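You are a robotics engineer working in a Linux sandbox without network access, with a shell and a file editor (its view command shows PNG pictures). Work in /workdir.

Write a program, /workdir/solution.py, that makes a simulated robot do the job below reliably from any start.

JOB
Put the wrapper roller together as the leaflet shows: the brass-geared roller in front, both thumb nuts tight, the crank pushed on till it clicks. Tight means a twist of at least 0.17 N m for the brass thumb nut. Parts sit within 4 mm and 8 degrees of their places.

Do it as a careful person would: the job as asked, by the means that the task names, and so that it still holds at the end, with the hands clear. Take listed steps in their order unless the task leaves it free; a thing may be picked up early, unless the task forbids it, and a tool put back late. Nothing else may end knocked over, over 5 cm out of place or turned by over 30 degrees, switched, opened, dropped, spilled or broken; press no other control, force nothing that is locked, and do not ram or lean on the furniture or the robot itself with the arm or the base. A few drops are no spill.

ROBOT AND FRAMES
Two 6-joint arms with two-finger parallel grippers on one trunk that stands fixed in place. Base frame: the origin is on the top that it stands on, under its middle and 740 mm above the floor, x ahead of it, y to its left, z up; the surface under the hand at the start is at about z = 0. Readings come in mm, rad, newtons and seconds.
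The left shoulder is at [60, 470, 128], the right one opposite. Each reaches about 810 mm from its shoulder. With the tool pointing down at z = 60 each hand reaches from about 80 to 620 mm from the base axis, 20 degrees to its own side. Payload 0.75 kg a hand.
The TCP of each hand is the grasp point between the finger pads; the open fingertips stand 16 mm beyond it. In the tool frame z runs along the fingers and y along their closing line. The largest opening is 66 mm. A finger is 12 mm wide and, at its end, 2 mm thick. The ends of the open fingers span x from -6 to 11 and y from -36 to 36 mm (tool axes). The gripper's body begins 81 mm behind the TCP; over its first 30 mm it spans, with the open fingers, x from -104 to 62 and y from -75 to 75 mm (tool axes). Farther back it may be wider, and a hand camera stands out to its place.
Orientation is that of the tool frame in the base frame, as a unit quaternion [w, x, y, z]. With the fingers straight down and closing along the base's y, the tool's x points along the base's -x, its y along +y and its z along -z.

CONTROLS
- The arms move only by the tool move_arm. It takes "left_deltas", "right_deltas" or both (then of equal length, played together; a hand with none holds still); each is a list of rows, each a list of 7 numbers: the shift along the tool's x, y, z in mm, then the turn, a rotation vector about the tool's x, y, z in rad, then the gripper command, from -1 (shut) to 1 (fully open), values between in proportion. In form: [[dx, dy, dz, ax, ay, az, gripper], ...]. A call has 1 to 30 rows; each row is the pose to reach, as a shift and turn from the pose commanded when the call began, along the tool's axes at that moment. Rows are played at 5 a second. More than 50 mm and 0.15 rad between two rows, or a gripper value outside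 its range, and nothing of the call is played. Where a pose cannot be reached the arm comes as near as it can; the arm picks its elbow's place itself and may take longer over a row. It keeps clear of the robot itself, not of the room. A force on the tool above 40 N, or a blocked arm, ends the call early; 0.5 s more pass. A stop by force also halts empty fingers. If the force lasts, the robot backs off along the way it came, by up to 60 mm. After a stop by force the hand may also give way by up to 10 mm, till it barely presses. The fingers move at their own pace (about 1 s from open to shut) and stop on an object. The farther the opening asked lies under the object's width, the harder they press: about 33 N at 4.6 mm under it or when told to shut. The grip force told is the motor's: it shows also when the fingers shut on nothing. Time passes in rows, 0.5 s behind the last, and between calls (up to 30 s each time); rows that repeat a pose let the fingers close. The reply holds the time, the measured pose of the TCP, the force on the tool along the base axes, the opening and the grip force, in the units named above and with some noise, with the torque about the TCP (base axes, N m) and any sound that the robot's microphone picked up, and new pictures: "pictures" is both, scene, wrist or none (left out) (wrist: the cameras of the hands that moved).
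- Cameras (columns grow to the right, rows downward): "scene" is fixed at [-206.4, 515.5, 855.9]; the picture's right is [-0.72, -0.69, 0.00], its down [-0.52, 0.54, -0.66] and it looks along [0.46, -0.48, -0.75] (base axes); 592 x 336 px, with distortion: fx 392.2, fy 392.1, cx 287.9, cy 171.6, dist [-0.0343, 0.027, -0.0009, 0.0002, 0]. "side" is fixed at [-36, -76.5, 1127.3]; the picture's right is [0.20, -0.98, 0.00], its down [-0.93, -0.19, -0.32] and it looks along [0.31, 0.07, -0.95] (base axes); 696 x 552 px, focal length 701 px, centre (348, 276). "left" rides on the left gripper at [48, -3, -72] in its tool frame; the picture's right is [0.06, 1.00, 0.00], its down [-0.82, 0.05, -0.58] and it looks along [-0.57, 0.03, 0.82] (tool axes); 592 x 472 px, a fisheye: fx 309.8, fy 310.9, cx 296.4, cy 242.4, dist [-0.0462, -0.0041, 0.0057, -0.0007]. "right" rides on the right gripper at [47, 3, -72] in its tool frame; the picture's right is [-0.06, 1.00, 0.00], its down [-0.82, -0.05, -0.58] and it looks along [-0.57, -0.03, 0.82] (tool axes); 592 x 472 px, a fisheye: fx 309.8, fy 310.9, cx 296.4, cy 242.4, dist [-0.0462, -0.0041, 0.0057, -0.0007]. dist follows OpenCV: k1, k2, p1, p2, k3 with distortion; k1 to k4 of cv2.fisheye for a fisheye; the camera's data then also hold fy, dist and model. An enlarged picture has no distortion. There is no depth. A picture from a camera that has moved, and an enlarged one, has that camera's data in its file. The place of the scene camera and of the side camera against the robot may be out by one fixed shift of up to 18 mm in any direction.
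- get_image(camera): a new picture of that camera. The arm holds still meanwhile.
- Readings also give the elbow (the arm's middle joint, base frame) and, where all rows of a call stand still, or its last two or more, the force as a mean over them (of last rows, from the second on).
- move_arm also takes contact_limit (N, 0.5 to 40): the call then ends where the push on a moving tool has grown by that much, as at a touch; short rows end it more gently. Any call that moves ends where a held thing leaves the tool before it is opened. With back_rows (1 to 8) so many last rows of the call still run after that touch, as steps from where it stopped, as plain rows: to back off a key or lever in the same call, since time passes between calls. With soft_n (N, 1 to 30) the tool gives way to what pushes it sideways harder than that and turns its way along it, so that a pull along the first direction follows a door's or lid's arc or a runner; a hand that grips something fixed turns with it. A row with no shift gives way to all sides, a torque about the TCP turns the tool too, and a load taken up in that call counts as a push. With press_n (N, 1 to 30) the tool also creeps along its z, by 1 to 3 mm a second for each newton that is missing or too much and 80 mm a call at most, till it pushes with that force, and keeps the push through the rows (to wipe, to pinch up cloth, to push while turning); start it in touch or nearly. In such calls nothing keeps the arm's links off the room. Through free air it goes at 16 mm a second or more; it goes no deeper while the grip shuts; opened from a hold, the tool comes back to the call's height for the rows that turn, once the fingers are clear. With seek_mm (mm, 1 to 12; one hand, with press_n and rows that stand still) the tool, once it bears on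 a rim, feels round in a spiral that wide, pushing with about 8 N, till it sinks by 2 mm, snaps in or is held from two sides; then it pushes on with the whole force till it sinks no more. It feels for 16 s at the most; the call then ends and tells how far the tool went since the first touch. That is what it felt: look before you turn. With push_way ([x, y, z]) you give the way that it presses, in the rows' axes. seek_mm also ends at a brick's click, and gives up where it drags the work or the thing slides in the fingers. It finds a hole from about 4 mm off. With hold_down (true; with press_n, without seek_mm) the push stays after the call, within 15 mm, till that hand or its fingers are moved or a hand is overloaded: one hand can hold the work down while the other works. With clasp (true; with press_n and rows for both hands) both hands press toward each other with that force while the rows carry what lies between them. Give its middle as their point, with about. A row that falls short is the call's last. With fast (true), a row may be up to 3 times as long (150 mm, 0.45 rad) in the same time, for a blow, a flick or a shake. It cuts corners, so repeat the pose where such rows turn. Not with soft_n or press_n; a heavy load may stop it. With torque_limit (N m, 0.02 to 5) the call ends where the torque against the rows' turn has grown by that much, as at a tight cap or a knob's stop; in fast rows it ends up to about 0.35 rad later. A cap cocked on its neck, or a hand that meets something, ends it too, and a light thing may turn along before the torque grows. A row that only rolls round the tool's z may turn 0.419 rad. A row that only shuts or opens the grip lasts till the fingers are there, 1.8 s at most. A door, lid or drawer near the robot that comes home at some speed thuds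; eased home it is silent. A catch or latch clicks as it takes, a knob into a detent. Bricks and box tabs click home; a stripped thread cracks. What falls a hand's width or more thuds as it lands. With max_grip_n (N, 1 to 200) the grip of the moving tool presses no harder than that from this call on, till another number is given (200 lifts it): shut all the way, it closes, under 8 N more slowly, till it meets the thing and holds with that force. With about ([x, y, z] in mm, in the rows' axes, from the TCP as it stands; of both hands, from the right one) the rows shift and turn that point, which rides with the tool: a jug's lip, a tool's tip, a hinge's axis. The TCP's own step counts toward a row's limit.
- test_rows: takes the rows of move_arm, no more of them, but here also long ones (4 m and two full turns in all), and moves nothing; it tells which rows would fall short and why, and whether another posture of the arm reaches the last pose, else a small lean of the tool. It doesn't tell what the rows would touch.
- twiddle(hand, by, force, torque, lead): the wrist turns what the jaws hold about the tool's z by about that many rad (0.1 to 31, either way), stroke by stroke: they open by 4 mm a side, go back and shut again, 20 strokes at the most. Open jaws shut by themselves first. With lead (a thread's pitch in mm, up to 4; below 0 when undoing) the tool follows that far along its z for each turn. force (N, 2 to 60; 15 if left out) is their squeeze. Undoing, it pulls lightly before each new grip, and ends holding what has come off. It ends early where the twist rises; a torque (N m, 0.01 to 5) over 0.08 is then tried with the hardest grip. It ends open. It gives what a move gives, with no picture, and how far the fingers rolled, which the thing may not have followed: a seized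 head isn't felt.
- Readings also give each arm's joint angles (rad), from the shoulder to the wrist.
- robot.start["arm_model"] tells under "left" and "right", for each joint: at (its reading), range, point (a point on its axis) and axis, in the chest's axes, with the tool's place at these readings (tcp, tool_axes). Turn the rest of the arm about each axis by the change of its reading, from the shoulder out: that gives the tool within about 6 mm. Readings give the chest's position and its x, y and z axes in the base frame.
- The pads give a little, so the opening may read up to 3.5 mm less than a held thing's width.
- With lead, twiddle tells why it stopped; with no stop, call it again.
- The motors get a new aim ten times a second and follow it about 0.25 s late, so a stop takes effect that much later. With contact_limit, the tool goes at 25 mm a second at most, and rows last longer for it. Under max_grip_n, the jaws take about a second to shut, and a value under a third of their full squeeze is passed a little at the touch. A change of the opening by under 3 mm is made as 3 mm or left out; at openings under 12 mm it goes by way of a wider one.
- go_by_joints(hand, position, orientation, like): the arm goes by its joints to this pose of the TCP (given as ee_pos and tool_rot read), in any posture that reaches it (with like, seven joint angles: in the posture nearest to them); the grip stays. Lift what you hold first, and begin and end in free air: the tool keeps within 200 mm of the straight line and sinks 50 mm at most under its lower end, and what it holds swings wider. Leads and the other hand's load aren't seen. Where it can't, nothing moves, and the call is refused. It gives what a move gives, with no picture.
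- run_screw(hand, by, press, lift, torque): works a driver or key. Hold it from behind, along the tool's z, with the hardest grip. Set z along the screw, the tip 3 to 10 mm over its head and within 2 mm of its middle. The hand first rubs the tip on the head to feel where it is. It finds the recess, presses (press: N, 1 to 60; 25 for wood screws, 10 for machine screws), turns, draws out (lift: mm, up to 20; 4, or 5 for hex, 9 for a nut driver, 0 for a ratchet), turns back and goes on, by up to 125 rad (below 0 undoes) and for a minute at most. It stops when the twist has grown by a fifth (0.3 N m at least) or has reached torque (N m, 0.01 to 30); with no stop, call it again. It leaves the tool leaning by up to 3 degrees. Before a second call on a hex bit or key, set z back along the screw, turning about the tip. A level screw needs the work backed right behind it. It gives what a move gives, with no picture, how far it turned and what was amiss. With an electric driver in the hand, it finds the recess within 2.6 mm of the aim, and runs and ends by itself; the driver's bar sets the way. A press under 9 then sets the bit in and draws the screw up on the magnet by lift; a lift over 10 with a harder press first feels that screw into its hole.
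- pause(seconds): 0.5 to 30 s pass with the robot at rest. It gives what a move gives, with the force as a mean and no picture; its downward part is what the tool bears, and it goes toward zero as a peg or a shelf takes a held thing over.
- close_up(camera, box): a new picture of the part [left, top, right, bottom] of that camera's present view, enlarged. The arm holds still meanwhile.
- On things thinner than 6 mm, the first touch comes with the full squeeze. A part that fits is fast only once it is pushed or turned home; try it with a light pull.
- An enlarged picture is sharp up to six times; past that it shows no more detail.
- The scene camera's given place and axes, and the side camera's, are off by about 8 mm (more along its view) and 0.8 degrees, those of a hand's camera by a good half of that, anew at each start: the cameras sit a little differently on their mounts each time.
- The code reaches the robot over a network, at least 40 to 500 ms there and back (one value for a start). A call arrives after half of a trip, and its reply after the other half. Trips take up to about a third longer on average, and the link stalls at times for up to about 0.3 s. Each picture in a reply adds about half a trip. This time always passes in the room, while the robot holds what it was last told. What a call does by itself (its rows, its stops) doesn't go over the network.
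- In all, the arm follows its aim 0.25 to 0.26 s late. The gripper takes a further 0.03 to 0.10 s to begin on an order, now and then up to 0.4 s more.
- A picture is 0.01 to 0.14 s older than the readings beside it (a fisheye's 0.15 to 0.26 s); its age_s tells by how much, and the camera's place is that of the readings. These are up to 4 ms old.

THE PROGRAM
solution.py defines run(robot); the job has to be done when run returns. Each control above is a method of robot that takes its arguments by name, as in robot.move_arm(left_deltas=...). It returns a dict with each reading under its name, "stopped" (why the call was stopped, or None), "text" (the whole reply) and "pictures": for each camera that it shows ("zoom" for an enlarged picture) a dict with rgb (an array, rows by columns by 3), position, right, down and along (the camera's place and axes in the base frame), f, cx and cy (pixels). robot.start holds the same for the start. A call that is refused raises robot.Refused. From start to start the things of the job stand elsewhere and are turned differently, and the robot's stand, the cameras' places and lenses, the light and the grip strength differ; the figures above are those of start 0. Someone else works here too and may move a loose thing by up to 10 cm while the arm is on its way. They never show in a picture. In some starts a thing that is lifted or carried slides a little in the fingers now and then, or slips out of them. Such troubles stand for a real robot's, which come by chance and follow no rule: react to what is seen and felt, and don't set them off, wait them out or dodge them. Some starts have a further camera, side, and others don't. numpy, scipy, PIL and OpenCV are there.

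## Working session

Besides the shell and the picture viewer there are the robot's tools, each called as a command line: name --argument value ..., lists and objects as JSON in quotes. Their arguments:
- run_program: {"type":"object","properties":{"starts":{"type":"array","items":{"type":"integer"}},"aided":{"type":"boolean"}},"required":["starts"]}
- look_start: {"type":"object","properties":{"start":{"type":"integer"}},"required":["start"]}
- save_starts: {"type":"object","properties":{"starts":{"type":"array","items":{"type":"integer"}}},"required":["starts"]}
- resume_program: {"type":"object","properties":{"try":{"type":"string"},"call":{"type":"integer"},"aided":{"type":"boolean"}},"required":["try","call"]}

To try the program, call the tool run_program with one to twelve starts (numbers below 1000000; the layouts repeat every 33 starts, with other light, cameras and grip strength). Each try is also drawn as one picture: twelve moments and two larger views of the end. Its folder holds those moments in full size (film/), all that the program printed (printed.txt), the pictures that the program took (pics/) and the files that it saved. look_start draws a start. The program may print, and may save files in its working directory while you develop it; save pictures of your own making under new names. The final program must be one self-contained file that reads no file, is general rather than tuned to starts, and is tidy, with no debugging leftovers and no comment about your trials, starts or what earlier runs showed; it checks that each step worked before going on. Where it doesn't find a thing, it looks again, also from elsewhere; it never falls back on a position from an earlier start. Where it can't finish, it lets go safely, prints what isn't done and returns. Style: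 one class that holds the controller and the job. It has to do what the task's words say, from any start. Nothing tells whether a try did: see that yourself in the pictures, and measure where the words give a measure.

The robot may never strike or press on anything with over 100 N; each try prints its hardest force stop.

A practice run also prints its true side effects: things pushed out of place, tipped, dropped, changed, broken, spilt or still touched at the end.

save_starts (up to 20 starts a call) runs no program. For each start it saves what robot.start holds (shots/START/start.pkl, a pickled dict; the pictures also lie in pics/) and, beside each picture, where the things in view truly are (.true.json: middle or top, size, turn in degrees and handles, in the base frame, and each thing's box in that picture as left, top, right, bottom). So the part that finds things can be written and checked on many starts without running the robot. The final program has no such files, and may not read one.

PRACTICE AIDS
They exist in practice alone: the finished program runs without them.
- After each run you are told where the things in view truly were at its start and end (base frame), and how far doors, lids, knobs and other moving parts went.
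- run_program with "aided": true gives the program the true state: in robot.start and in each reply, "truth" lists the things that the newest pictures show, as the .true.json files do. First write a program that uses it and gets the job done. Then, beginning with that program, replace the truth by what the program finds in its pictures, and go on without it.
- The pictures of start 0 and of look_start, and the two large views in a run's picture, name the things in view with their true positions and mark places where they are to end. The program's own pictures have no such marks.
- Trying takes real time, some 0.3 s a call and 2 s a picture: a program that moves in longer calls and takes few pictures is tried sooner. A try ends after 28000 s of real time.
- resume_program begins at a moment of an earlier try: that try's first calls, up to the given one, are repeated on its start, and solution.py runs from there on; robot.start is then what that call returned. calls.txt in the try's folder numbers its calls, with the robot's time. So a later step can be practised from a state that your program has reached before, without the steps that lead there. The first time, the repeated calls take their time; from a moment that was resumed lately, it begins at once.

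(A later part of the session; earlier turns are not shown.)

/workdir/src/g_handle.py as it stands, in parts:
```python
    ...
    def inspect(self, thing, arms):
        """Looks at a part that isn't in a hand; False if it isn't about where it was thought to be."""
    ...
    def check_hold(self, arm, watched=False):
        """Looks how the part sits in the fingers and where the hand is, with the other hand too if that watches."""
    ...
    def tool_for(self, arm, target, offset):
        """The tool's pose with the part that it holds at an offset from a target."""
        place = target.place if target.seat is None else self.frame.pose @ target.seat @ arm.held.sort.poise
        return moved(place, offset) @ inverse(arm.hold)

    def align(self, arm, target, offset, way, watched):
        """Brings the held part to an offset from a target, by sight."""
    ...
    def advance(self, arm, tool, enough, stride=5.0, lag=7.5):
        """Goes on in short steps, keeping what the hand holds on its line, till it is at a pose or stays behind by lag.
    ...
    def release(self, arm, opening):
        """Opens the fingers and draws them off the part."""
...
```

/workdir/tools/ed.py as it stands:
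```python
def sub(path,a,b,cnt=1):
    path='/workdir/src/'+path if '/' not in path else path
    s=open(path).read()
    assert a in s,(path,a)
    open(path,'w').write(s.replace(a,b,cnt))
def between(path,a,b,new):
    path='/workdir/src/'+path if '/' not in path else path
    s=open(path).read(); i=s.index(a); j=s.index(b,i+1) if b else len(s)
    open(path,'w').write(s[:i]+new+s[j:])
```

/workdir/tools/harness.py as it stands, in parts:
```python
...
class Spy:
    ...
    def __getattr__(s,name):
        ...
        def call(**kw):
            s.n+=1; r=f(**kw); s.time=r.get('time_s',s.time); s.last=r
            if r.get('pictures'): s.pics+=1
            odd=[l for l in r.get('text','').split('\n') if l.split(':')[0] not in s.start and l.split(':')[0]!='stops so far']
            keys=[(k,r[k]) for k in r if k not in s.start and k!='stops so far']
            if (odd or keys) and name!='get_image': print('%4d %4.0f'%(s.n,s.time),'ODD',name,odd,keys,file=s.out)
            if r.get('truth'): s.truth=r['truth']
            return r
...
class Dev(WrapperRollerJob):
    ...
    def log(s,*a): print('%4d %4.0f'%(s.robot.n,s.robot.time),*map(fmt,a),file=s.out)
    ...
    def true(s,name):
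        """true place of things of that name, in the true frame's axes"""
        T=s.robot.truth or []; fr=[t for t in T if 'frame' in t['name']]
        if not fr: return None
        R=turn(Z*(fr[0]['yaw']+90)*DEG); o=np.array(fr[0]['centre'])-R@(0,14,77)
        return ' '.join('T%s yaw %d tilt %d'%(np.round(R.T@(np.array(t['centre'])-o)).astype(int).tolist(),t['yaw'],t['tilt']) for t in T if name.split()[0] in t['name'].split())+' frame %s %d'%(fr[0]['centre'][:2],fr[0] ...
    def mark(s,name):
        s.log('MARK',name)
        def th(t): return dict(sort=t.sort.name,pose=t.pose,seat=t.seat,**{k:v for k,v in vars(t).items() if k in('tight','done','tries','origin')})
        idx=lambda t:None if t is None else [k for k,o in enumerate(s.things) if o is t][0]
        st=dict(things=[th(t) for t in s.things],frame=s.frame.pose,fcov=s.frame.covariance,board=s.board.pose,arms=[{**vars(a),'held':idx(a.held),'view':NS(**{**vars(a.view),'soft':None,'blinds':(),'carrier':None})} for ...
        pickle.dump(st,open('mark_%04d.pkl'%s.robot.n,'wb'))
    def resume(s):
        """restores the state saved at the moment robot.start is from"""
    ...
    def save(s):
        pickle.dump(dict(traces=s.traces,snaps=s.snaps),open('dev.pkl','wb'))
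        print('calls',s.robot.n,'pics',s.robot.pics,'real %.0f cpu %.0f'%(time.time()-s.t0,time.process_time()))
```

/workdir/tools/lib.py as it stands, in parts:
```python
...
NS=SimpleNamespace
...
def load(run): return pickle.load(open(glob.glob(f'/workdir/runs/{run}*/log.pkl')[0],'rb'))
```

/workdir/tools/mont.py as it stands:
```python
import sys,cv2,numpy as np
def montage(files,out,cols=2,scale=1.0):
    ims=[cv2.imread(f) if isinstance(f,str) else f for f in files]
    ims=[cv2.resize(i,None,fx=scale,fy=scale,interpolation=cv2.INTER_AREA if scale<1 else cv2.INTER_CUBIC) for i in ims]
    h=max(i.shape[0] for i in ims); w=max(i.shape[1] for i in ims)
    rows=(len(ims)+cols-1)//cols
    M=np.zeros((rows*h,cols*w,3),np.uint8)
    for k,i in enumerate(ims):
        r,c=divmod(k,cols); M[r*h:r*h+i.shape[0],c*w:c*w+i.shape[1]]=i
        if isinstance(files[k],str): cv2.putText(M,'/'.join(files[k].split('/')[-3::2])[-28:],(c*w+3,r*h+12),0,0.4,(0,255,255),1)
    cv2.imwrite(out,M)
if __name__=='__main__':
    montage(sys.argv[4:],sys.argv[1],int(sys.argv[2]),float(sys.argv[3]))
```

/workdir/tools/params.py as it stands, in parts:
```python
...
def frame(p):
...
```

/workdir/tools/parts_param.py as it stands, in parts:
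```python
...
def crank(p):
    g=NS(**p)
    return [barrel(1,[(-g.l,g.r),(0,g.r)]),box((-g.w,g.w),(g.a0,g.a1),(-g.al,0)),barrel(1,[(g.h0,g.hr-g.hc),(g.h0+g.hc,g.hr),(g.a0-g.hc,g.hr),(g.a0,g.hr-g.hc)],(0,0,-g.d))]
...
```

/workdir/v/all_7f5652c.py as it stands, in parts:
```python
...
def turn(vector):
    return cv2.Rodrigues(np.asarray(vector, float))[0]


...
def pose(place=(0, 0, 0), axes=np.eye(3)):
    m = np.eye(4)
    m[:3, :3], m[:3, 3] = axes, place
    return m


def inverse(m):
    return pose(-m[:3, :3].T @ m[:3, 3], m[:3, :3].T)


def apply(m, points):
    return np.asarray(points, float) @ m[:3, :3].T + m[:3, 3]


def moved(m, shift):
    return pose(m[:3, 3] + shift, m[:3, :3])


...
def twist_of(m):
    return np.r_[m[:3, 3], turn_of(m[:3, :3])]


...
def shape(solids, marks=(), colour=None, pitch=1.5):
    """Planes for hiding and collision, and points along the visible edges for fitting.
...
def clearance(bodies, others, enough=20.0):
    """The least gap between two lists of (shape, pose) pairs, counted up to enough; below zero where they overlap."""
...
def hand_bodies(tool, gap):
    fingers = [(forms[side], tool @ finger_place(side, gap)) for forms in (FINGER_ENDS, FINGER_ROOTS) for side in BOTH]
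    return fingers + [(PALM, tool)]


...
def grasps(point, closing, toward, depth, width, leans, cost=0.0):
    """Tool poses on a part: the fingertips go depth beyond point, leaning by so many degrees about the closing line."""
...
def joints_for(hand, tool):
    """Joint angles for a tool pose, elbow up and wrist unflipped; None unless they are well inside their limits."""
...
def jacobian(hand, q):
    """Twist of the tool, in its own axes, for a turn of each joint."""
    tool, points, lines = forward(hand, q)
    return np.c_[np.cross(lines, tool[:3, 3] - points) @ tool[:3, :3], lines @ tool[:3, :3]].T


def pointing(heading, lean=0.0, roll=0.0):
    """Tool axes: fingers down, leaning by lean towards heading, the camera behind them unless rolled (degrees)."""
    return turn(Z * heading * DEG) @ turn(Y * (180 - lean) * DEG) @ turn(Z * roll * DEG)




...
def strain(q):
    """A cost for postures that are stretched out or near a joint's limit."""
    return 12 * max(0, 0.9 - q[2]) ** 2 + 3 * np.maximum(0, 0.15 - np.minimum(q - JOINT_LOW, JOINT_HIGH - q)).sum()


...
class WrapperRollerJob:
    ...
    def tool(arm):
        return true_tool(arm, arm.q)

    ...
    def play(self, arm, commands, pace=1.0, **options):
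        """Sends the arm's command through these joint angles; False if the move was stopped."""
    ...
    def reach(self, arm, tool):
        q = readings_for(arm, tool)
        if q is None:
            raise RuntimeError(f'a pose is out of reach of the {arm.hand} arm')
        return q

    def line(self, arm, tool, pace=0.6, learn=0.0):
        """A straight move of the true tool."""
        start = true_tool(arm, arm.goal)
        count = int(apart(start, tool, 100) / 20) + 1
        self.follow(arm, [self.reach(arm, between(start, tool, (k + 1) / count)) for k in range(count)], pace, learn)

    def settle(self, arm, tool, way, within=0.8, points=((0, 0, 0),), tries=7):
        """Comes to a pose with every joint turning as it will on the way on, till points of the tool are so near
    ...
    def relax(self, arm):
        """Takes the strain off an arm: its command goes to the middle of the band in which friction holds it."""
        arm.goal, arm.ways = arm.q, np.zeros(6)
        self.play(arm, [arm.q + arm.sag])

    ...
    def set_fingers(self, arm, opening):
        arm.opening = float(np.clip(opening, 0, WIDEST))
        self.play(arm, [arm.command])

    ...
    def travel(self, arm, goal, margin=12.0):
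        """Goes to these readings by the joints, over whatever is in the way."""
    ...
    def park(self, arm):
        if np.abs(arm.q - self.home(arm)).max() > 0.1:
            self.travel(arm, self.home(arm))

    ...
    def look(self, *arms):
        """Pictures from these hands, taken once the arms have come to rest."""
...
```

```bash
cd /workdir && grep -v "study" runs/033_start7/log.txt | cut -c1-300
```

```text
 676 1275 resumed /workdir/runs/029_start7/mark_0676.pkl crank aligned
 676 1275 [stopped text time_s left_ee_pos left_tool_rot left_ft_force left_ft_torque left_finger_gap left_grip_force left_joint angles left_elbow right_ee_pos right_tool_rot right_ft_force right_ft_torque right_finger_gap right_grip_force right_joint angles right_elbow right joints allow a turn abo
 677 1281 ODD move_arm ["left joints allow a turn about the tool's z of: [3.491, -2.443]"] [("left joints allow a turn about the tool's z of", [3.491, -2.443])]
 678 1283 ODD move_arm ["left joints allow a turn about the tool's z of: [3.142, -2.967]"] [("left joints allow a turn about the tool's z of", [3.142, -2.967])]
 680 1289 ODD pause ['left_mean force: [3.4, -1.22, 2.3]', 'right_mean force: [5.73, 5.5, -1.51]'] [('left_mean force', [3.4, -1.22, 2.3]), ('right_mean force', [5.73, 5.5, -1.51])]
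 681 1289   hold [-0.5 -0.0 0.8 -1.7 -1.1 0.2] 21.00 at [8.5 -174.9 118.5 2.9 -124.5 -1.3] 
 683 1293   align 6.79 0.59
 684 1294 ODD pause ['left_mean force: [3.05, -0.97, 1.23]', 'right_mean force: [-3.46, -5.86, -0.68]'] [('left_mean force', [3.05, -0.97, 1.23]), ('right_mean force', [-3.46, -5.86, -0.68])]
 685 1294   hold [0.1 -0.0 -0.1 -0.1 -0.0 0.0] 21.00 at [7.3 -172.7 113.9 0.2 -124.9 -0.0] 
 686 1297   align 0.33 0.47
 686 1297     T[5, -173, 115] yaw 0 tilt 90 frame [414.0, 15.0] -89 T[-15, -5, 98] yaw 0 tilt 90 frame [414.0, 15.0] -89
 687 1298     step 22.00 [-0.92 0.20 -0.92] [-0.09 -0.00 -0.20] [-3.40 -5.90 0.20]
 688 1299     step 18.00 [-1.05 0.05 -1.25] [0.30 0.00 0.24] [-4.20 -5.70 -0.10]
 689 1300     step 14.00 [0.67 -2.02 -0.55] [0.82 0.01 0.86] [-4.90 -8.00 1.10]
 690 1301     step 10.00 [0.31 -0.56 -0.22] [0.56 0.01 1.11] [-4.10 -6.00 -0.10]
 691 1302     step 6.00 [0.30 -0.88 -0.33] [0.56 0.01 1.11] [-3.80 -5.80 -0.50]
 692 1303     step 2.00 [0.11 -0.77 -0.24] [0.56 0.01 1.11] [-3.00 -6.40 -1.00]
 693 1304     step -0.27 [0.84 -1.34 -0.49] [0.56 0.01 1.11] [-4.60 -8.20 -1.10]
 694 1306     step -1.77 [0.94 -2.26 -0.58] [0.19 0.00 1.28] [-4.00 -8.20 -0.20]
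 694 1306 short 0.50
 695 1307 ODD pause ['left_mean force: [1.44, -0.8, 0.18]', 'right_mean force: [-3.82, -8.05, 0.24]'] [('left_mean force', [1.44, -0.8, 0.18]), ('right_mean force', [-3.82, -8.05, 0.24])]
 696 1307     T[6, -147, 114] yaw 0 tilt 90 frame [414.0, 15.0] -89 T[-15, -3, 98] yaw 1 tilt 90 frame [414.0, 15.0] -89
 697 1308 push 6 [0.3 -0.5 0.7 0.0 0.4 0.1] [0.86 -0.07 -0.25] [-2.90 -9.50 1.90] 21.00
 698 1310 push 9 [0.2 -0.7 0.7 0.1 0.4 -0.1] [0.99 -0.06 -0.15] [-4.60 -15.10 3.60] 21.00
 699 1311 ODD pause ['left_mean force: [1.44, -0.7, 0.41]', 'right_mean force: [-3.71, -14.61, 3.06]'] [('left_mean force', [1.44, -0.7, 0.41]), ('right_mean force', [-3.71, -14.61, 3.06])]
 700 1311     T[6, -146, 115] yaw 0 tilt 90 frame [414.0, 15.0] -89 T[-15, -3, 98] yaw 1 tilt 90 frame [414.0, 15.0] -89
 701 1312 push 12 [0.3 -0.5 0.7 0.1 0.4 0.0] [0.88 -0.06 -0.24] [-3.00 -17.90 -1.70] 21.00
 702 1314 push 15 [0.3 -0.5 0.6 0.0 0.4 0.0] [0.77 -0.09 -0.24] [-1.60 -18.50 -2.40] 21.00
 703 1315 push 18 [0.2 -0.6 0.6 0.0 0.4 -0.1] [0.84 -0.01 -0.14] [-2.50 -23.10 0.50] 21.00
 704 1316 ODD pause ['left_mean force: [1.45, -0.53, 0.29]', 'right_mean force: [-2.78, -22.51, 0.97]'] [('left_mean force', [1.45, -0.53, 0.29]), ('right_mean force', [-2.78, -22.51, 0.97])]
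 705 1316     T[9, -146, 115] yaw 0 tilt 90 frame [414.0, 15.0] -90 T[-15, -3, 98] yaw 1 tilt 90 frame [414.0, 15.0] -90
 706 1318 push 21 [-0.0 -0.5 0.6 0.2 0.4 -0.3] [0.72 0.15 -0.13] [-2.00 -22.20 -0.30] 21.00
 707 1319 push 24 [-0.0 -0.5 0.6 0.2 0.4 -0.3] [0.72 0.15 -0.13] [-3.70 -26.60 1.60] 21.00
 708 1320 push 27 [-0.3 -0.5 0.4 0.2 0.4 -0.3] [0.62 0.42 0.07] [-3.20 -31.30 -1.30] 21.00
 709 1321 ODD pause ['left_mean force: [1.16, -0.73, 0.15]', 'right_mean force: [-3.78, -30.92, -2.2]'] [('left_mean force', [1.16, -0.73, 0.15]), ('right_mean force', [-3.78, -30.92, -2.2])]
 710 1321     T[9, -145, 115] yaw 1 tilt 90 frame [414.0, 15.0] -90 T[-15, -2, 98] yaw 1 tilt 90 frame [414.0, 15.0] -90
 711 1322 push 30 [-0.6 -0.4 0.5 0.1 0.3 -0.4] [0.46 0.74 -0.00] [-2.40 -33.00 -1.70] 21.00
 712 1324 push 33 [-1.9 0.4 -0.2 0.1 0.2 -0.4] [-0.71 1.78 0.25] [-4.40 -38.60 0.30] 21.00
 713 1325 ODD move_arm ['stopped in row 1 (right hand): the arm was blocked (hand on something outside); the commanded pose is now the measured one'] [('stopped in row 1 (right hand)', 'the arm was blocked (hand on something outside); the commanded pose is now the measured one')]
 713 1325 stopped right stopped in row 1 (right hand): the arm was blocked (hand on something outside); the commanded pose is now the measured one
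 713 1325 push 36 [-3.7 1.2 -0.0 0.1 0.2 -0.2] [-1.53 3.61 0.05] [0.90 2.40 0.40] 21.00
 715 1328 ODD pause ['left_mean force: [0.75, -0.38, 0.54]', 'right_mean force: [-3.93, -5.86, -1.52]'] [('left_mean force', [0.75, -0.38, 0.54]), ('right_mean force', [-3.93, -5.86, -1.52])]
 716 1328     T[7, -147, 115] yaw 0 tilt 90 frame [413.0, 18.0] -90 T[-15, -3, 98] yaw 0 tilt 90 frame [413.0, 18.0] -90
 716 1328 MARK pushed
 717 1330 ODD move_arm ['left_mean force: [0.74, -0.33, -0.09]', 'right_mean force: [0.09, 0.06, 0.92]'] [('left_mean force', [0.74, -0.33, -0.09]), ('right_mean force', [0.09, 0.06, 0.92])]
 718 1331 ODD pause ['left_mean force: [0.83, -0.1, 0.25]', 'right_mean force: [0.21, 0.12, 1.07]'] [('left_mean force', [0.83, -0.1, 0.25]), ('right_mean force', [0.21, 0.12, 1.07])]
 719 1331     T[-18, -148, 57] yaw 53 tilt 111 frame [413.0, 18.0] -90 T[-15, -3, 98] yaw 180 tilt 90 frame [413.0, 18.0] -90
 720 1333 ODD pause ['left_mean force: [0.43, -0.31, 0.23]', 'right_mean force: [0.2, -0.27, 0.81]'] [('left_mean force', [0.43, -0.31, 0.23]), ('right_mean force', [0.2, -0.27, 0.81])]
 721 1333     T[-18, -148, 57] yaw 53 tilt 111 frame [413.0, 18.0] -90 T[-15, -3, 98] yaw 180 tilt 90 frame [413.0, 18.0] -90
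 722 1335 ODD pause ['left_mean force: [0.71, -0.11, 0.36]', 'right_mean force: [0.06, -0.58, 0.99]'] [('left_mean force', [0.71, -0.11, 0.36]), ('right_mean force', [0.06, -0.58, 0.99])]
 723 1335     T[-18, -148, 57] yaw 53 tilt 111 frame [413.0, 18.0] -90 T[-15, -3, 98] yaw 180 tilt 90 frame [413.0, 18.0] -90
```

```bash
cd /workdir && python3 - <<'E'
import sys; sys.path.insert(0,'tools')
from ed import *
sub('tools/harness.py',"""if l.split(':')[0] not in s.start and l.split(':')[0]!='stops so far']""","""if l.split(':')[0] not in s.start and not any(w in l for w in ('stops so far','mean force','joints allow','stopped in row'))]""")
sub('tools/harness.py',"""if k not in s.start and k!='stops so far']""","""if k not in s.start and not any(w in k for w in ('stops so far','mean force','joints allow','stopped in row'))]""")
E
cat > /tmp/ct.py <<'E'
import sys; sys.path.insert(0,'/workdir/tools')
from lib import *
obs=[(FRAME,pose()),(STUDS,pose()),(BOARD,pose())]+[(k.form,s) for k in (PAN,BAR,IDLER,BLOCK,GUARD,HOPPER) for s in k.seats]+[(NUT.form,moved(s,-Z*THREAD)) for s in NUT.seats]
rest=shape([CRANK.form.solids[0],CRANK.form.solids[2]],pitch=0.7)
for z,lean in [(-21,0),(-19,15),(-19,-15),(-19,30),(-19,-30)]:
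    for h in grasps((0,-24.6,z),Y,-X,6,4,[lean]):
        own=min(clearance(hand_bodies(h.tool,g),[(rest,pose())]) for g in (4,20))
        row=[]
        for ang in range(-150,-29,15):
            place=pose((-ROLLER_X,-102,ROLLER_Z),turn(Y*ang*DEG)); tool=place@h.tool
            c=min(clearance(hand_bodies(tool,g),obs) for g in (4,9))
            ok=''.join('+' if joints_for('right',moved(tool,(*o,0))) is not None and joints_for('right',moved(tool,np.array((*o,0))-26*Y)) is not None else '-' for o in ((415,0),(415,-50),(365,-50)))
            row.append('%4.0f%s'%(c,ok))
        print(z,lean,'cam%+d'%np.sign(h.tool[2,0]),'own %.1f'%own,' '.join(row))
print(list(range(-150,-29,15)))
E
python3 /tmp/ct.py; python3 -c "
import pickle,sys
sys.path.insert(0,'tools')
from harness import *
st=pickle.load(open('runs/029_start7/mark_0676.pkl','rb')); t=st['things'][st['arms'][1]['held']]; print(t)"; grep -A3 "PLAN crank" runs/029_start*/log.txt | cut -c1-220
```

```text
-21 0 cam+1 own 3.4   -0+++   -1+++   -1+++   -2+++   -4+++   -1+++   -3+++   -5--+   -5---
-21 0 cam-1 own 2.3   -3+++   -2+++   -0+++   -2+++   -4+++   -2+++   -3+++   -3--+   -5---
-19 15 cam+1 own 3.3    1+++    2+++   -2+++   -3+++   -2+++   -2+++   -4--+   -4---   -5---
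-19 15 cam-1 own 3.0   -0+++    2+++   -2+++   -3+++   -3+++   -2+++   -4--+   -4---   -5---
-19 -15 cam+1 own -1.0   -3+++   -3+++   -2+++   -1+++   -4+++   -2+++   -1+++   -2+++   -5--+
-19 -15 cam-1 own -2.6   -3+++   -3+++   -1+++   -2+++   -2+++   -2+++   -0+++   -3+++   -5--+
-19 30 cam+1 own 3.2    4+++    1+++   -2+++   -2+++   -0-++   -4--+   -4---   -4---   -5---
-19 30 cam-1 own 3.7    4+++    1+++   -2+++   -3+++   -2+++   -4--+   -4---   -4---   -5---
-19 -30 cam+1 own -3.9   -3+++   -3+++   -4+++   -0+++   -2+++   -2+++   -4+++   -2+++   -5+++
-19 -30 cam-1 own -5.8   -3+++   -3+++   -3+++   -4+++   -0+++   -2+++   -4+++   -1+++   -5+++
[-150, -135, -120, -105, -90, -75, -60, -45, -30]
{'sort': 'crank', 'pose': array([[   0.  ,   -0.02,   -1.  ,  402.42],
       [   0.  ,    1.  ,   -0.02, -127.43],
       [   1.  ,   -0.  ,    0.  ,   98.1 ],
       [   0.  ,    0.  ,    0.  ,    1.  ]]), 'seat': None, 'tight': False}
runs/029_start7/log.txt: 639 1205 PLAN crank [374.9 -274.1 20.4 0.9 -89.3 -0.7] right 0.38 open 46 to [403.4 -102.6 98.0 0.4 -90.0 0.4] 0 36
runs/029_start7/log.txt- 644 1222   study r644 [0.3 -0.4 -0.7 0.1 0.0 0.0] f:0.00/0 b:0.98/122
runs/029_start7/log.txt- 644 1222   study r644 [0.3 -0.4 -0.7 0.1 0.0 0.0] f:0.00/0 b:0.98/122 crank:0.77/96
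runs/029_start7/log.txt- 644 1222   seen [-3.1 -0.0 1.1 0.2 0.7 4.0]
--
runs/029_start7/log.txt: 654 1238 PLAN crank [373.7 -274.8 20.6 2.5 -90.0 0.1] right 0.38 open 46 to [403.1 -99.9 98.0 0.6 -90.0 0.6] 0 36
runs/029_start7/log.txt- 657 1243   study r657 [-0.1 -0.1 -0.4 -0.1 0.2 -0.1] f:0.95/94 b:0.94/93
runs/029_start7/log.txt- 657 1243   study r657 [-0.0 -0.1 -0.4 -0.1 0.2 -0.1] f:0.95/94 b:0.94/93 crank:0.77/138
runs/029_start7/log.txt- 657 1243   seen [-0.8 -0.8 -1.3 -1.0 -1.3 1.4]
```

```bash
cd /workdir && cat > solution.py <<'E'
import sys; sys.path.insert(0,'/workdir/tools')
from harness import *
K=np.array([92,260,215,73,128,9])*1000.
def run(robot):
    s=Dev(robot); s.resume(); arm=s.arms[1]; crank=arm.held
    def T(): s.log('   ',s.true('crank'),s.true('drive'))
    try:
        way=s.frame.pose[:3,1]
        s.park(s.arms[0])
        seat=pose((-ROLLER_X,-104,ROLLER_Z),turn(-95*DEG*Y))
        target=NS(seat=seat,place=s.frame.pose@seat)
        s.align(arm,target,-way*26,way,False)
        s.log('short',s.advance(arm,s.tool_for(arm,target,way),4,4,6))
        s.look(arm); T()
        s.relax(arm); s.set_fingers(arm,26); s.look(arm); T(); s.look(arm); T()
        s.release(arm,34); s.set_fingers(arm,66)
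        hang=s.frame.pose@pose((-ROLLER_X,-105,ROLLER_Z),turn(10*DEG*X))
        holds=grasps((0,-18,0),X,-Z,4,22,[55,-55])
        hold=[h for h in holds if h.tool[1,2]>0 and h.tool[1,0]<0][0]
        crank.pose=hang
        arm.opening=46
        s.travel(arm,s.reach(arm,hang@hold.tool@pose(-Z*45)),3)
        s.log(s.inspect(crank,[arm]),inverse(s.frame.pose)@crank.pose,crank.support); T()
        s.mark('hanging')
        tool=crank.pose@hold.tool
        s.settle(arm,tool@pose(-Z*24),tool[:3,2],1.0)
        s.log('short',s.advance(arm,tool,np.inf,9,6))
        s.set_fingers(arm,0); s.log(arm.gap)
        arm.held,arm.width=crank,22; arm.hold=inverse(s.tool(arm))@crank.pose
        s.check_hold(arm); T()
        seat=pose((-ROLLER_X,-104,ROLLER_Z)); target=NS(seat=seat,place=s.frame.pose@seat)
        s.line(arm,s.tool_for(arm,target,-way*3),0.3)
        s.check_hold(arm); T()
        tool=s.tool_for(arm,target,0*way)
        s.mark('regripped')
        for f in range(6,34,3):
            gone=(s.tool(arm)[:3,3]-tool[:3,3])@way
            q=s.reach(arm,moved(tool,way*gone))
            s.play(arm,[q+arm.sag+arm.ways*SLACK+jacobian('right',q)[:3].T@(f*way@tool[:3,:3])/K],0.3)
            r=s.reply
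            s.log('push',f,twist_of(inverse(tool)@s.tool(arm)),s.tool(arm)[:3,3]-tool[:3,3],r[arm.hand+'_ft_force'],arm.gap)
            if r['stopped'] or 'click' in r['text']: break
            if f%9==0: s.look(arm); T()
        s.relax(arm); s.check_hold(arm); T()
        s.mark('pushed')
        s.set_fingers(arm,44)
        for k in range(2):
            s.look(arm); T()
    except Exception: s.log(traceback.format_exc()[-500:])
    finally: s.save()
E
```

```text
(no output)
```

resume_program --try "029_start7" --call 676 --aided true

```text
start 7: the program ran to its end; ended at 1362 s after 67 calls; force stops 0; side effects: none; picture: runs/034_start7/film.png
truly, at the start (base frame, mm): steel flour pan middle [212.0, 306.0, 17.0], turned 17.0 degrees; white wiper bar middle [515.0, -290.0, 23.0], turned -90.0 degrees; drive roller middle [490.0, 281.0, 25.0], turned 0.0 degrees; blue bearing block middle [274.0, -15.0, 23.0], turned -99.0 degrees; white wiper bar middle [489.0, -336.0, 23.0], turned 88.0 degrees; idler roller middle [420.0, 292.0, 25.0], turned 0.0 degrees; blue bearing block middle [127.0, 80.0, 15.0], turned 104.0 degrees; yellow hopper middle [255.0, -294.0, 30.0], turned -169.0 degrees; grey gear guard middle [375.0, -195.0, 58.0], turned -90.0 degrees; brass thumb nut middle [262.0, -59.0, 17.0], turned 14.0 degrees; brass thumb nut middle [275.0, -155.0, 17.0], turned -90.0 degrees; crank middle [400.0, -317.0, 19.0], turned 0.0 degrees; red roller frame middle [415.0, 14.0, 77.0], turned -90.0 degrees; green drying board middle [385.0, 0.0, 11.0], turned -90.0 degrees; wrapper roller leaflet middle [637.0, 0.0, 133.0], turned -90.0 degrees
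truly, at the end (base frame, mm): steel flour pan middle [414.0, 1.0, 31.0], turned -90.0 degrees; white wiper bar middle [452.0, 2.0, 105.0], turned -90.0 degrees; drive roller middle [398.0, -2.0, 98.0], turned 0.0 degrees; blue bearing block middle [413.0, 91.0, 118.0], turned -89.0 degrees; white wiper bar middle [377.0, 2.0, 105.0], turned 90.0 degrees; idler roller middle [430.0, 6.0, 98.0], turned -180.0 degrees; blue bearing block middle [415.0, -89.0, 118.0], turned -91.0 degrees; yellow hopper middle [415.0, 1.0, 134.0], turned -89.0 degrees; grey gear guard middle [414.0, 116.0, 71.0], turned -90.0 degrees; brass thumb nut middle [413.0, 91.0, 142.0], turned -101.0 degrees; brass thumb nut middle [415.0, -89.0, 142.0], turned -46.0 degrees; crank middle [399.0, -148.0, 66.0], turned 96.0 degrees; red roller frame middle [414.0, 15.0, 77.0], turned -90.0 degrees; green drying board middle [385.0, 1.0, 11.0], turned -90.0 degrees; wrapper roller leaflet middle [637.0, 0.0, 133.0], turned -90.0 degrees
calls 743 pics 13 real 148 cpu 2
```

```bash
cd /workdir && grep -v "study\|step" runs/034_start7/log.txt | cut -c1-200
```

```text
 676 1275 resumed /workdir/runs/029_start7/mark_0676.pkl crank aligned
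 680 1284   hold [0.1 0.1 -0.1 0.2 -0.4 0.0] 21.00 at [12.2 -170.8 97.8 0.4 -90.1 -0.2] 
 685 1293   align 3.85 0.43
 695 1304 short 1.70
 697 1305     T[11, -146, 100] yaw 0 tilt 90 frame [414.0, 15.0] -89 T[-15, -3, 98] yaw 1 tilt 90 frame [414.0, 15.0] -89
 701 1310     T[-17, -150, 65] yaw 92 tilt 98 frame [414.0, 15.0] -89 T[-15, -3, 98] yaw 1 tilt 90 frame [414.0, 15.0] -89
 703 1312     T[-17, -150, 65] yaw 92 tilt 98 frame [414.0, 15.0] -89 T[-15, -3, 98] yaw 1 tilt 90 frame [414.0, 15.0] -89
 709 1323 True [-15.8 -114.4 99.3 8.7 0.2 0.0] 0.87
 709 1323     T[-17, -150, 65] yaw 92 tilt 98 frame [414.0, 15.0] -89 T[-15, -3, 98] yaw 1 tilt 90 frame [414.0, 15.0] -89
 709 1323 MARK hanging
 713 1328 short 0.34
 714 1330 20.80
 716 1332   hold [-0.3 -1.1 0.3 -0.4 0.8 -0.2] 20.80 at [-14.9 -152.1 65.3 8.0 0.3 0.6] 
 716 1332     T[-16, -150, 65] yaw 93 tilt 98 frame [414.0, 15.0] -89 T[-15, -3, 98] yaw 1 tilt 90 frame [414.0, 15.0] -89
 719 1336   hold [-0.0 -0.1 0.2 -0.3 -0.0 -0.2] 20.80 at [-15.1 -150.8 71.1 -0.1 -0.5 0.5] 
 719 1336     T[-16, -149, 71] yaw -17 tilt 90 frame [414.0, 15.0] -89 T[-15, -3, 98] yaw 0 tilt 90 frame [414.0, 15.0] -89
 719 1336 MARK regripped
 720 1338 push 6 [-0.5 0.8 -2.7 0.0 0.3 -0.7] [-0.78 -1.96 1.97] [5.40 -1.00 -6.80] 20.80
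 721 1339 push 9 [-1.2 0.6 -2.7 0.2 0.1 -0.5] [-0.66 -1.58 2.53] [2.90 -3.90 -6.00] 20.80
 723 1340     T[-17, -146, 72] yaw -47 tilt 90 frame [414.0, 15.0] -89 T[-16, -3, 99] yaw -2 tilt 90 frame [414.0, 15.0] -89
 724 1342 push 12 [-1.5 0.8 -2.4 0.2 0.2 -0.6] [-0.75 -1.14 2.62] [2.00 -10.10 -6.40] 20.80
 725 1343 push 15 [-1.4 0.9 -2.4 0.2 0.3 -0.6] [-0.89 -1.14 2.52] [-0.60 -13.10 -6.10] 20.80
 726 1344 push 18 [-1.7 0.8 -2.4 0.2 0.3 -0.6] [-0.82 -1.02 2.72] [-0.60 -14.20 -6.70] 20.80
 728 1345     T[-17, -146, 72] yaw -39 tilt 90 frame [414.0, 15.0] -89 T[-16, -3, 99] yaw -2 tilt 90 frame [414.0, 15.0] -89
 729 1347 push 21 [-1.8 0.9 -2.4 0.1 0.4 -0.7] [-0.92 -0.96 2.81] [0.10 -17.00 -7.70] 20.80
 730 1348 push 24 [-1.7 0.9 -2.3 0.2 0.4 -0.8] [-0.92 -0.92 2.71] [-2.20 -20.40 -7.50] 20.80
 731 1349 push 27 [-2.0 1.2 -2.2 0.1 0.4 -0.8] [-1.18 -0.73 2.88] [2.10 -19.70 -5.70] 20.80
 733 1350     T[-17, -146, 72] yaw -34 tilt 90 frame [414.0, 15.0] -89 T[-16, -3, 99] yaw -2 tilt 90 frame [414.0, 15.0] -89
 734 1352 push 30 [-4.8 1.4 -0.3 0.2 0.4 -1.2] [-1.42 2.45 4.17] [1.90 -20.30 -5.90] 21.00
 735 1353 push 33 [-9.2 1.7 1.9 0.5 -0.1 -1.2] [-1.64 6.80 6.55] [4.20 -19.40 -6.90] 20.40
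 738 1356   hold [8.1 -0.2 -4.2 -0.0 0.6 0.6] 20.20 at [-16.1 -149.1 71.8 -0.6 -0.7 0.1] 
 738 1356     T[-15, -147, 71] yaw -30 tilt 90 frame [414.0, 15.0] -90 T[-16, -3, 98] yaw -1 tilt 90 frame [414.0, 15.0] -90
 738 1356 MARK pushed
 741 1359     T[-15, -149, 66] yaw 96 tilt 97 frame [414.0, 15.0] -90 T[-16, -3, 98] yaw 0 tilt 90 frame [414.0, 15.0] -90
 743 1361     T[-15, -149, 66] yaw 96 tilt 97 frame [414.0, 15.0] -90 T[-16, -3, 98] yaw 0 tilt 90 frame [414.0, 15.0] -90
```

```bash
cd /workdir && cat > /tmp/ct.py <<'E'
import sys; sys.path.insert(0,'/workdir/tools')
from lib import *
obs=[(FRAME,pose()),(STUDS,pose()),(BOARD,pose()),(HOLDERS,pose()),(LEAFLET,pose())]+[(k.form,s) for k in (PAN,BAR,IDLER,BLOCK,GUARD,HOPPER) for s in k.seats]+[(NUT.form,moved(s,-Z*THREAD)) for s in NUT.seats]
handle=shape(CRANK.form.solids[2:])
for lean in (90,80,70):
  for roll in range(-180,180,45):
    tool=pose((-ROLLER_X,-131,ROLLER_Z),pointing(90,lean,roll))@pose((-PAD_X,0,-FINGER_TIP))
    c=min(clearance(hand_bodies(tool@pose(-Z*b),9),obs+[(handle,CRANK.seats[0])],40) for b in (0,20,45))
    qs=[joints_for('right',moved(tool@pose(-Z*b),(*o,0))) for o in ((415,0),(415,-50),(365,-50)) for b in (0,45)]
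    print(lean,roll,'x',tool[:3,0].round(1),'%.0f'%c,['%.1f'%strain(q) if q is not None else '-' for q in qs],qs[0])
E
python3 /tmp/ct.py
```

```text
90 -180 x [ 0. -0.  1.] -1 ['0.0', '0.0', '0.0', '0.0', '0.0', '0.0'] [0.35 0.55 2.05 1.87 1.4  0.51]
90 -135 x [ 0.7 -0.   0.7] -4 ['0.0', '0.0', '0.0', '0.0', '0.0', '0.0'] [0.35 0.54 2.06 1.88 1.4  1.29]
90 -90 x [ 1. -0. -0.] 14 ['0.0', '0.0', '0.0', '0.0', '0.0', '0.0'] [0.35 0.54 2.07 1.88 1.39 2.08]
90 -45 x [ 0.7  0.  -0.7] 6 ['0.2', '0.2', '0.2', '0.2', '0.0', '0.0'] [0.35 0.53 2.07 1.87 1.39 2.87]
90 0 x [ 0.  0. -1.] 22 ['0.0', '0.0', '0.0', '0.0', '0.0', '0.0'] [ 0.35  0.53  2.06  1.87  1.39 -2.61]
90 45 x [-0.7  0.  -0.7] 6 ['0.0', '0.0', '0.0', '0.0', '0.0', '0.0'] [ 0.35  0.54  2.05  1.87  1.39 -1.83]
90 90 x [-1.  0. -0.] 14 ['0.0', '0.0', '0.0', '0.0', '0.0', '0.0'] [ 0.35  0.55  2.04  1.87  1.39 -1.04]
90 135 x [-0.7  0.   0.7] -4 ['0.0', '0.0', '0.0', '0.0', '0.0', '0.0'] [ 0.35  0.55  2.05  1.87  1.39 -0.27]
80 -180 x [0.  0.2 1. ] -1 ['0.0', '0.0', '0.0', '0.0', '0.0', '0.0'] [0.36 0.45 2.06 1.75 1.22 0.64]
80 -135 x [0.7 0.1 0.7] 14 ['0.0', '0.0', '0.0', '0.0', '0.0', '0.0'] [0.36 0.44 2.07 1.76 1.22 1.42]
80 -90 x [ 1. -0. -0.] 21 ['0.0', '0.0', '0.0', '0.0', '0.0', '0.0'] [0.36 0.43 2.07 1.76 1.22 2.21]
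80 -45 x [ 0.7 -0.1 -0.7] 16 ['-', '-', '-', '-', '0.3', '0.3'] None
80 0 x [-0.  -0.2 -1. ] 24 ['0.0', '0.0', '0.0', '0.0', '0.0', '0.0'] [ 0.36  0.43  2.05  1.75  1.21 -2.48]
80 45 x [-0.7 -0.1 -0.7] 16 ['0.0', '0.0', '0.0', '0.0', '0.0', '0.0'] [ 0.36  0.44  2.05  1.75  1.22 -1.7 ]
80 90 x [-1.  0. -0.] 21 ['0.0', '0.0', '0.0', '0.0', '0.0', '0.0'] [ 0.35  0.44  2.04  1.75  1.22 -0.92]
80 135 x [-0.7  0.1  0.7] 14 ['0.0', '0.0', '0.0', '0.0', '0.0', '0.0'] [ 0.35  0.45  2.05  1.75  1.22 -0.14]
70 -180 x [0.  0.3 0.9] 21 ['0.0', '0.0', '0.0', '0.0', '0.0', '0.0'] [0.38 0.36 2.03 1.6  1.06 0.81]
70 -135 x [0.7 0.2 0.7] 22 ['0.0', '0.0', '0.0', '0.0', '0.0', '0.0'] [0.38 0.35 2.04 1.6  1.06 1.59]
70 -90 x [ 1. -0. -0.] 23 ['0.0', '0.0', '0.0', '0.0', '0.0', '0.0'] [0.39 0.34 2.04 1.6  1.06 2.39]
70 -45 x [ 0.7 -0.2 -0.7] 23 ['-', '-', '-', '-', '-', '-'] None
70 0 x [-0.  -0.3 -0.9] 23 ['0.0', '0.0', '0.0', '0.0', '0.0', '0.0'] [ 0.38  0.34  2.03  1.59  1.06 -2.31]
70 45 x [-0.7 -0.2 -0.7] 23 ['0.0', '0.0', '0.0', '0.0', '0.0', '0.0'] [ 0.38  0.35  2.02  1.59  1.06 -1.52]
70 90 x [-1.  0. -0.] 23 ['0.0', '0.0', '0.0', '0.0', '0.0', '0.0'] [ 0.38  0.36  2.02  1.59  1.06 -0.74]
70 135 x [-0.7  0.2  0.7] 22 ['0.0', '0.0', '0.0', '0.0', '0.0', '0.0'] [0.38 0.36 2.02 1.59 1.06 0.03]
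```

```bash
cd /workdir && cat > solution.py <<'E'
import sys; sys.path.insert(0,'/workdir/tools')
from harness import *
K=np.array([92,260,215,73,128,9])*1000.
def run(robot):
    s=Dev(robot); s.resume(); arm=s.arms[1]; crank=arm.held
    def T(): s.log('   ',s.true('crank'),s.true('drive'))
    try:
        way=s.frame.pose[:3,1]
        s.park(s.arms[0])
        seat=pose((-ROLLER_X,-104,ROLLER_Z),turn(-55*DEG*Y))
        target=NS(seat=seat,place=s.frame.pose@seat)
        s.line(arm,s.tool_for(arm,target,-way*32),0.5,learn=0.7)
        s.align(arm,target,-way*26,way,False)
        s.log('short',s.advance(arm,s.tool_for(arm,target,way),4,4,6))
        s.look(arm); T()
        s.release(arm,32); s.set_fingers(arm,66)
        crank.pose=s.frame.pose@pose((-ROLLER_X,-107,ROLLER_Z),turn(8*DEG*X))
        s.log(s.inspect(crank,[arm]),inverse(s.frame.pose)@crank.pose,crank.support); T()
        def pusher(gap): return pose(apply(crank.pose,(0,-27,0))-way*gap,s.frame.pose[:3,:3]@pointing(90,90,90))@pose((-PAD_X,0,-FINGER_TIP))
        arm.opening=44
        s.travel(arm,s.reach(arm,pusher(25)),6)
        s.log(s.inspect(crank,[arm]),inverse(s.frame.pose)@crank.pose,crank.support); T()
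        s.mark('hanging')
        s.set_fingers(arm,9); s.log(arm.gap)
        s.log('off',s.settle(arm,pusher(8),way,0.7))
        s.look(arm)
        s.log('short',s.advance(arm,pusher(-6),np.inf,4,3))
        s.look(arm); T()
        tool=pose(apply(s.frame.pose,(-ROLLER_X,-131,ROLLER_Z)),pusher(0)[:3,:3])@pose((-PAD_X,0,-FINGER_TIP))
        for f in range(6,34,3):
            gone=(s.tool(arm)[:3,3]-tool[:3,3])@way
            q=s.reach(arm,moved(tool,way*gone))
            s.play(arm,[q+arm.sag+arm.ways*SLACK+jacobian('right',q)[:3].T@(f*way@tool[:3,:3])/K],0.3)
            r=s.reply
            s.log('push',f,twist_of(inverse(tool)@s.tool(arm)),s.tool(arm)[:3,3]-tool[:3,3],r[arm.hand+'_ft_force'],arm.gap)
            if r['stopped'] or 'click' in r['text']: break
            if f%6==0: s.look(arm); T()
        s.relax(arm); s.line(arm,pusher(25),0.3)
        s.mark('pushed')
        s.set_fingers(arm,44)
        s.log(s.inspect(crank,[arm]),inverse(s.frame.pose)@crank.pose,crank.support); T()
    except Exception: s.log(traceback.format_exc()[-500:])
    finally: s.save()
E
```

```text
(no output)
```

resume_program --try "029_start7" --call 676 --aided true

```text
start 7: the program ran to its end; ended at 1372 s after 71 calls; force stops 0; side effects: none; picture: runs/035_start7/film.png
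truly, at the start (base frame, mm): steel flour pan middle [212.0, 306.0, 17.0], turned 17.0 degrees; white wiper bar middle [515.0, -290.0, 23.0], turned -90.0 degrees; drive roller middle [490.0, 281.0, 25.0], turned 0.0 degrees; blue bearing block middle [274.0, -15.0, 23.0], turned -99.0 degrees; white wiper bar middle [489.0, -336.0, 23.0], turned 88.0 degrees; idler roller middle [420.0, 292.0, 25.0], turned 0.0 degrees; blue bearing block middle [127.0, 80.0, 15.0], turned 104.0 degrees; yellow hopper middle [255.0, -294.0, 30.0], turned -169.0 degrees; grey gear guard middle [375.0, -195.0, 58.0], turned -90.0 degrees; brass thumb nut middle [262.0, -59.0, 17.0], turned 14.0 degrees; brass thumb nut middle [275.0, -155.0, 17.0], turned -90.0 degrees; crank middle [400.0, -317.0, 19.0], turned 0.0 degrees; red roller frame middle [415.0, 14.0, 77.0], turned -90.0 degrees; green drying board middle [385.0, 0.0, 11.0], turned -90.0 degrees; wrapper roller leaflet middle [637.0, 0.0, 133.0], turned -90.0 degrees
truly, at the end (base frame, mm): steel flour pan middle [415.0, 1.0, 31.0], turned -90.0 degrees; white wiper bar middle [452.0, 2.0, 105.0], turned -89.0 degrees; drive roller middle [399.0, -1.0, 98.0], turned -179.0 degrees; blue bearing block middle [413.0, 92.0, 118.0], turned -89.0 degrees; white wiper bar middle [377.0, 3.0, 105.0], turned 91.0 degrees; idler roller middle [430.0, 7.0, 98.0], turned -179.0 degrees; blue bearing block middle [416.0, -89.0, 118.0], turned -91.0 degrees; yellow hopper middle [415.0, 2.0, 134.0], turned -89.0 degrees; grey gear guard middle [414.0, 117.0, 71.0], turned -90.0 degrees; brass thumb nut middle [414.0, 92.0, 142.0], turned -101.0 degrees; brass thumb nut middle [416.0, -88.0, 142.0], turned -46.0 degrees;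 crank middle [401.0, -143.0, 70.0], turned 2.0 degrees; red roller frame middle [414.0, 16.0, 77.0], turned -89.0 degrees; green drying board middle [385.0, 1.0, 11.0], turned -90.0 degrees; wrapper roller leaflet middle [637.0, 0.0, 133.0], turned -90.0 degrees
calls 747 pics 13 real 160 cpu 2
```

```bash
cd /workdir && grep -v "study\|step" runs/035_start7/log.txt | cut -c1-200
```

```text
 676 1275 resumed /workdir/runs/029_start7/mark_0676.pkl crank aligned
 681 1288   hold [-0.2 0.2 0.5 1.6 -2.2 0.9] 21.00 at [7.3 -178.4 80.7 -0.1 -56.4 -2.4] 
 683 1292   align 6.10 0.61
 685 1294   hold [0.0 0.1 0.2 0.7 -0.2 0.1] 21.00 at [7.3 -171.0 82.8 -0.0 -55.5 -0.0] 
 687 1298   align 1.67 0.63
 700 1312 short 4.23
 702 1314     T[7, -150, 82] yaw 1 tilt 88 frame [414.0, 15.0] -89 T[-15, -4, 98] yaw 1 tilt 90 frame [414.0, 15.0] -89
 708 1324 True [-15.5 -113.2 99.6 7.7 -0.4 -0.1] 0.74
 708 1324     T[-17, -151, 65] yaw 88 tilt 97 frame [414.0, 15.0] -89 T[-15, -4, 98] yaw -179 tilt 90 frame [414.0, 15.0] -89
 712 1333 True [-16.2 -114.8 98.3 7.4 -0.8 -0.8] 0.88
 712 1333     T[-17, -151, 65] yaw 88 tilt 97 frame [414.0, 15.0] -89 T[-15, -4, 98] yaw -179 tilt 90 frame [414.0, 15.0] -89
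 712 1333 MARK hanging
 713 1335 8.00
 714 1337 off 0.56
 720 1343 short 0.63
 722 1344     T[-16, -147, 68] yaw 79 tilt 93 frame [414.0, 15.0] -89 T[-15, -3, 98] yaw -179 tilt 90 frame [414.0, 15.0] -89
 723 1346 push 6 [2.0 -1.1 -1.0 0.3 0.4 0.1] [-2.01 -1.01 -1.06] [-2.50 -5.10 -2.40] 8.00
 725 1347     T[-16, -146, 70] yaw 0 tilt 90 frame [414.0, 15.0] -89 T[-15, -3, 98] yaw -179 tilt 90 frame [414.0, 15.0] -89
 726 1349 push 9 [1.4 -0.9 -0.9 0.3 0.3 0.0] [-1.37 -0.88 -0.87] [-3.30 -11.10 -2.20] 8.20
 727 1350 push 12 [1.3 -0.8 -0.9 0.3 0.3 0.0] [-1.29 -0.88 -0.78] [-5.20 -15.10 -1.20] 8.00
 729 1351     T[-15, -146, 70] yaw -1 tilt 90 frame [414.0, 15.0] -89 T[-15, -3, 98] yaw -179 tilt 90 frame [414.0, 15.0] -89
 730 1353 push 15 [1.1 -0.6 -0.7 0.4 0.4 -0.0] [-1.10 -0.73 -0.63] [-4.30 -15.00 -2.00] 8.00
 731 1354 push 18 [1.1 -0.5 -0.7 0.4 0.4 -0.0] [-1.11 -0.74 -0.49] [-4.00 -19.10 -1.80] 7.80
 733 1355     T[-15, -145, 70] yaw -7 tilt 90 frame [414.0, 15.0] -89 T[-15, -2, 98] yaw -179 tilt 90 frame [414.0, 15.0] -89
 734 1357 push 21 [1.1 -0.1 -0.5 0.4 0.4 -0.1] [-1.13 -0.50 -0.12] [-3.10 -21.10 -0.80] 7.80
 735 1358 ODD move_arm ['heard: snap'] [('heard', 'snap')]
 735 1358 push 24 [1.8 -0.5 0.5 0.5 0.5 -0.1] [-1.81 0.51 -0.49] [-1.40 -24.20 -3.10] 7.80
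 737 1359     T[-16, -144, 70] yaw 0 tilt 90 frame [414.0, 15.0] -89 T[-15, -2, 98] yaw -179 tilt 90 frame [414.0, 15.0] -89
 738 1361 push 27 [1.7 -0.4 0.6 0.5 0.5 -0.1] [-1.73 0.58 -0.39] [-4.90 -27.90 -2.70] 7.80
 739 1362 push 30 [1.7 -0.4 0.6 0.5 0.5 -0.1] [-1.73 0.58 -0.39] [-3.20 -29.40 -2.50] 7.80
 741 1363     T[-15, -145, 70] yaw -1 tilt 90 frame [414.0, 16.0] -89 T[-15, -3, 98] yaw -179 tilt 90 frame [414.0, 16.0] -89
 742 1365 push 33 [1.6 -0.5 0.8 0.5 0.5 -0.1] [-1.66 0.79 -0.51] [-1.90 -32.10 -3.70] 8.00
 744 1368 MARK pushed
 747 1371 True [-16.0 -104.9 97.5 -0.0 -1.3 -0.2] 0.91
 747 1371     T[-16, -145, 70] yaw 2 tilt 90 frame [414.0, 16.0] -89 T[-15, -3, 98] yaw -179 tilt 90 frame [414.0, 16.0] -89
```

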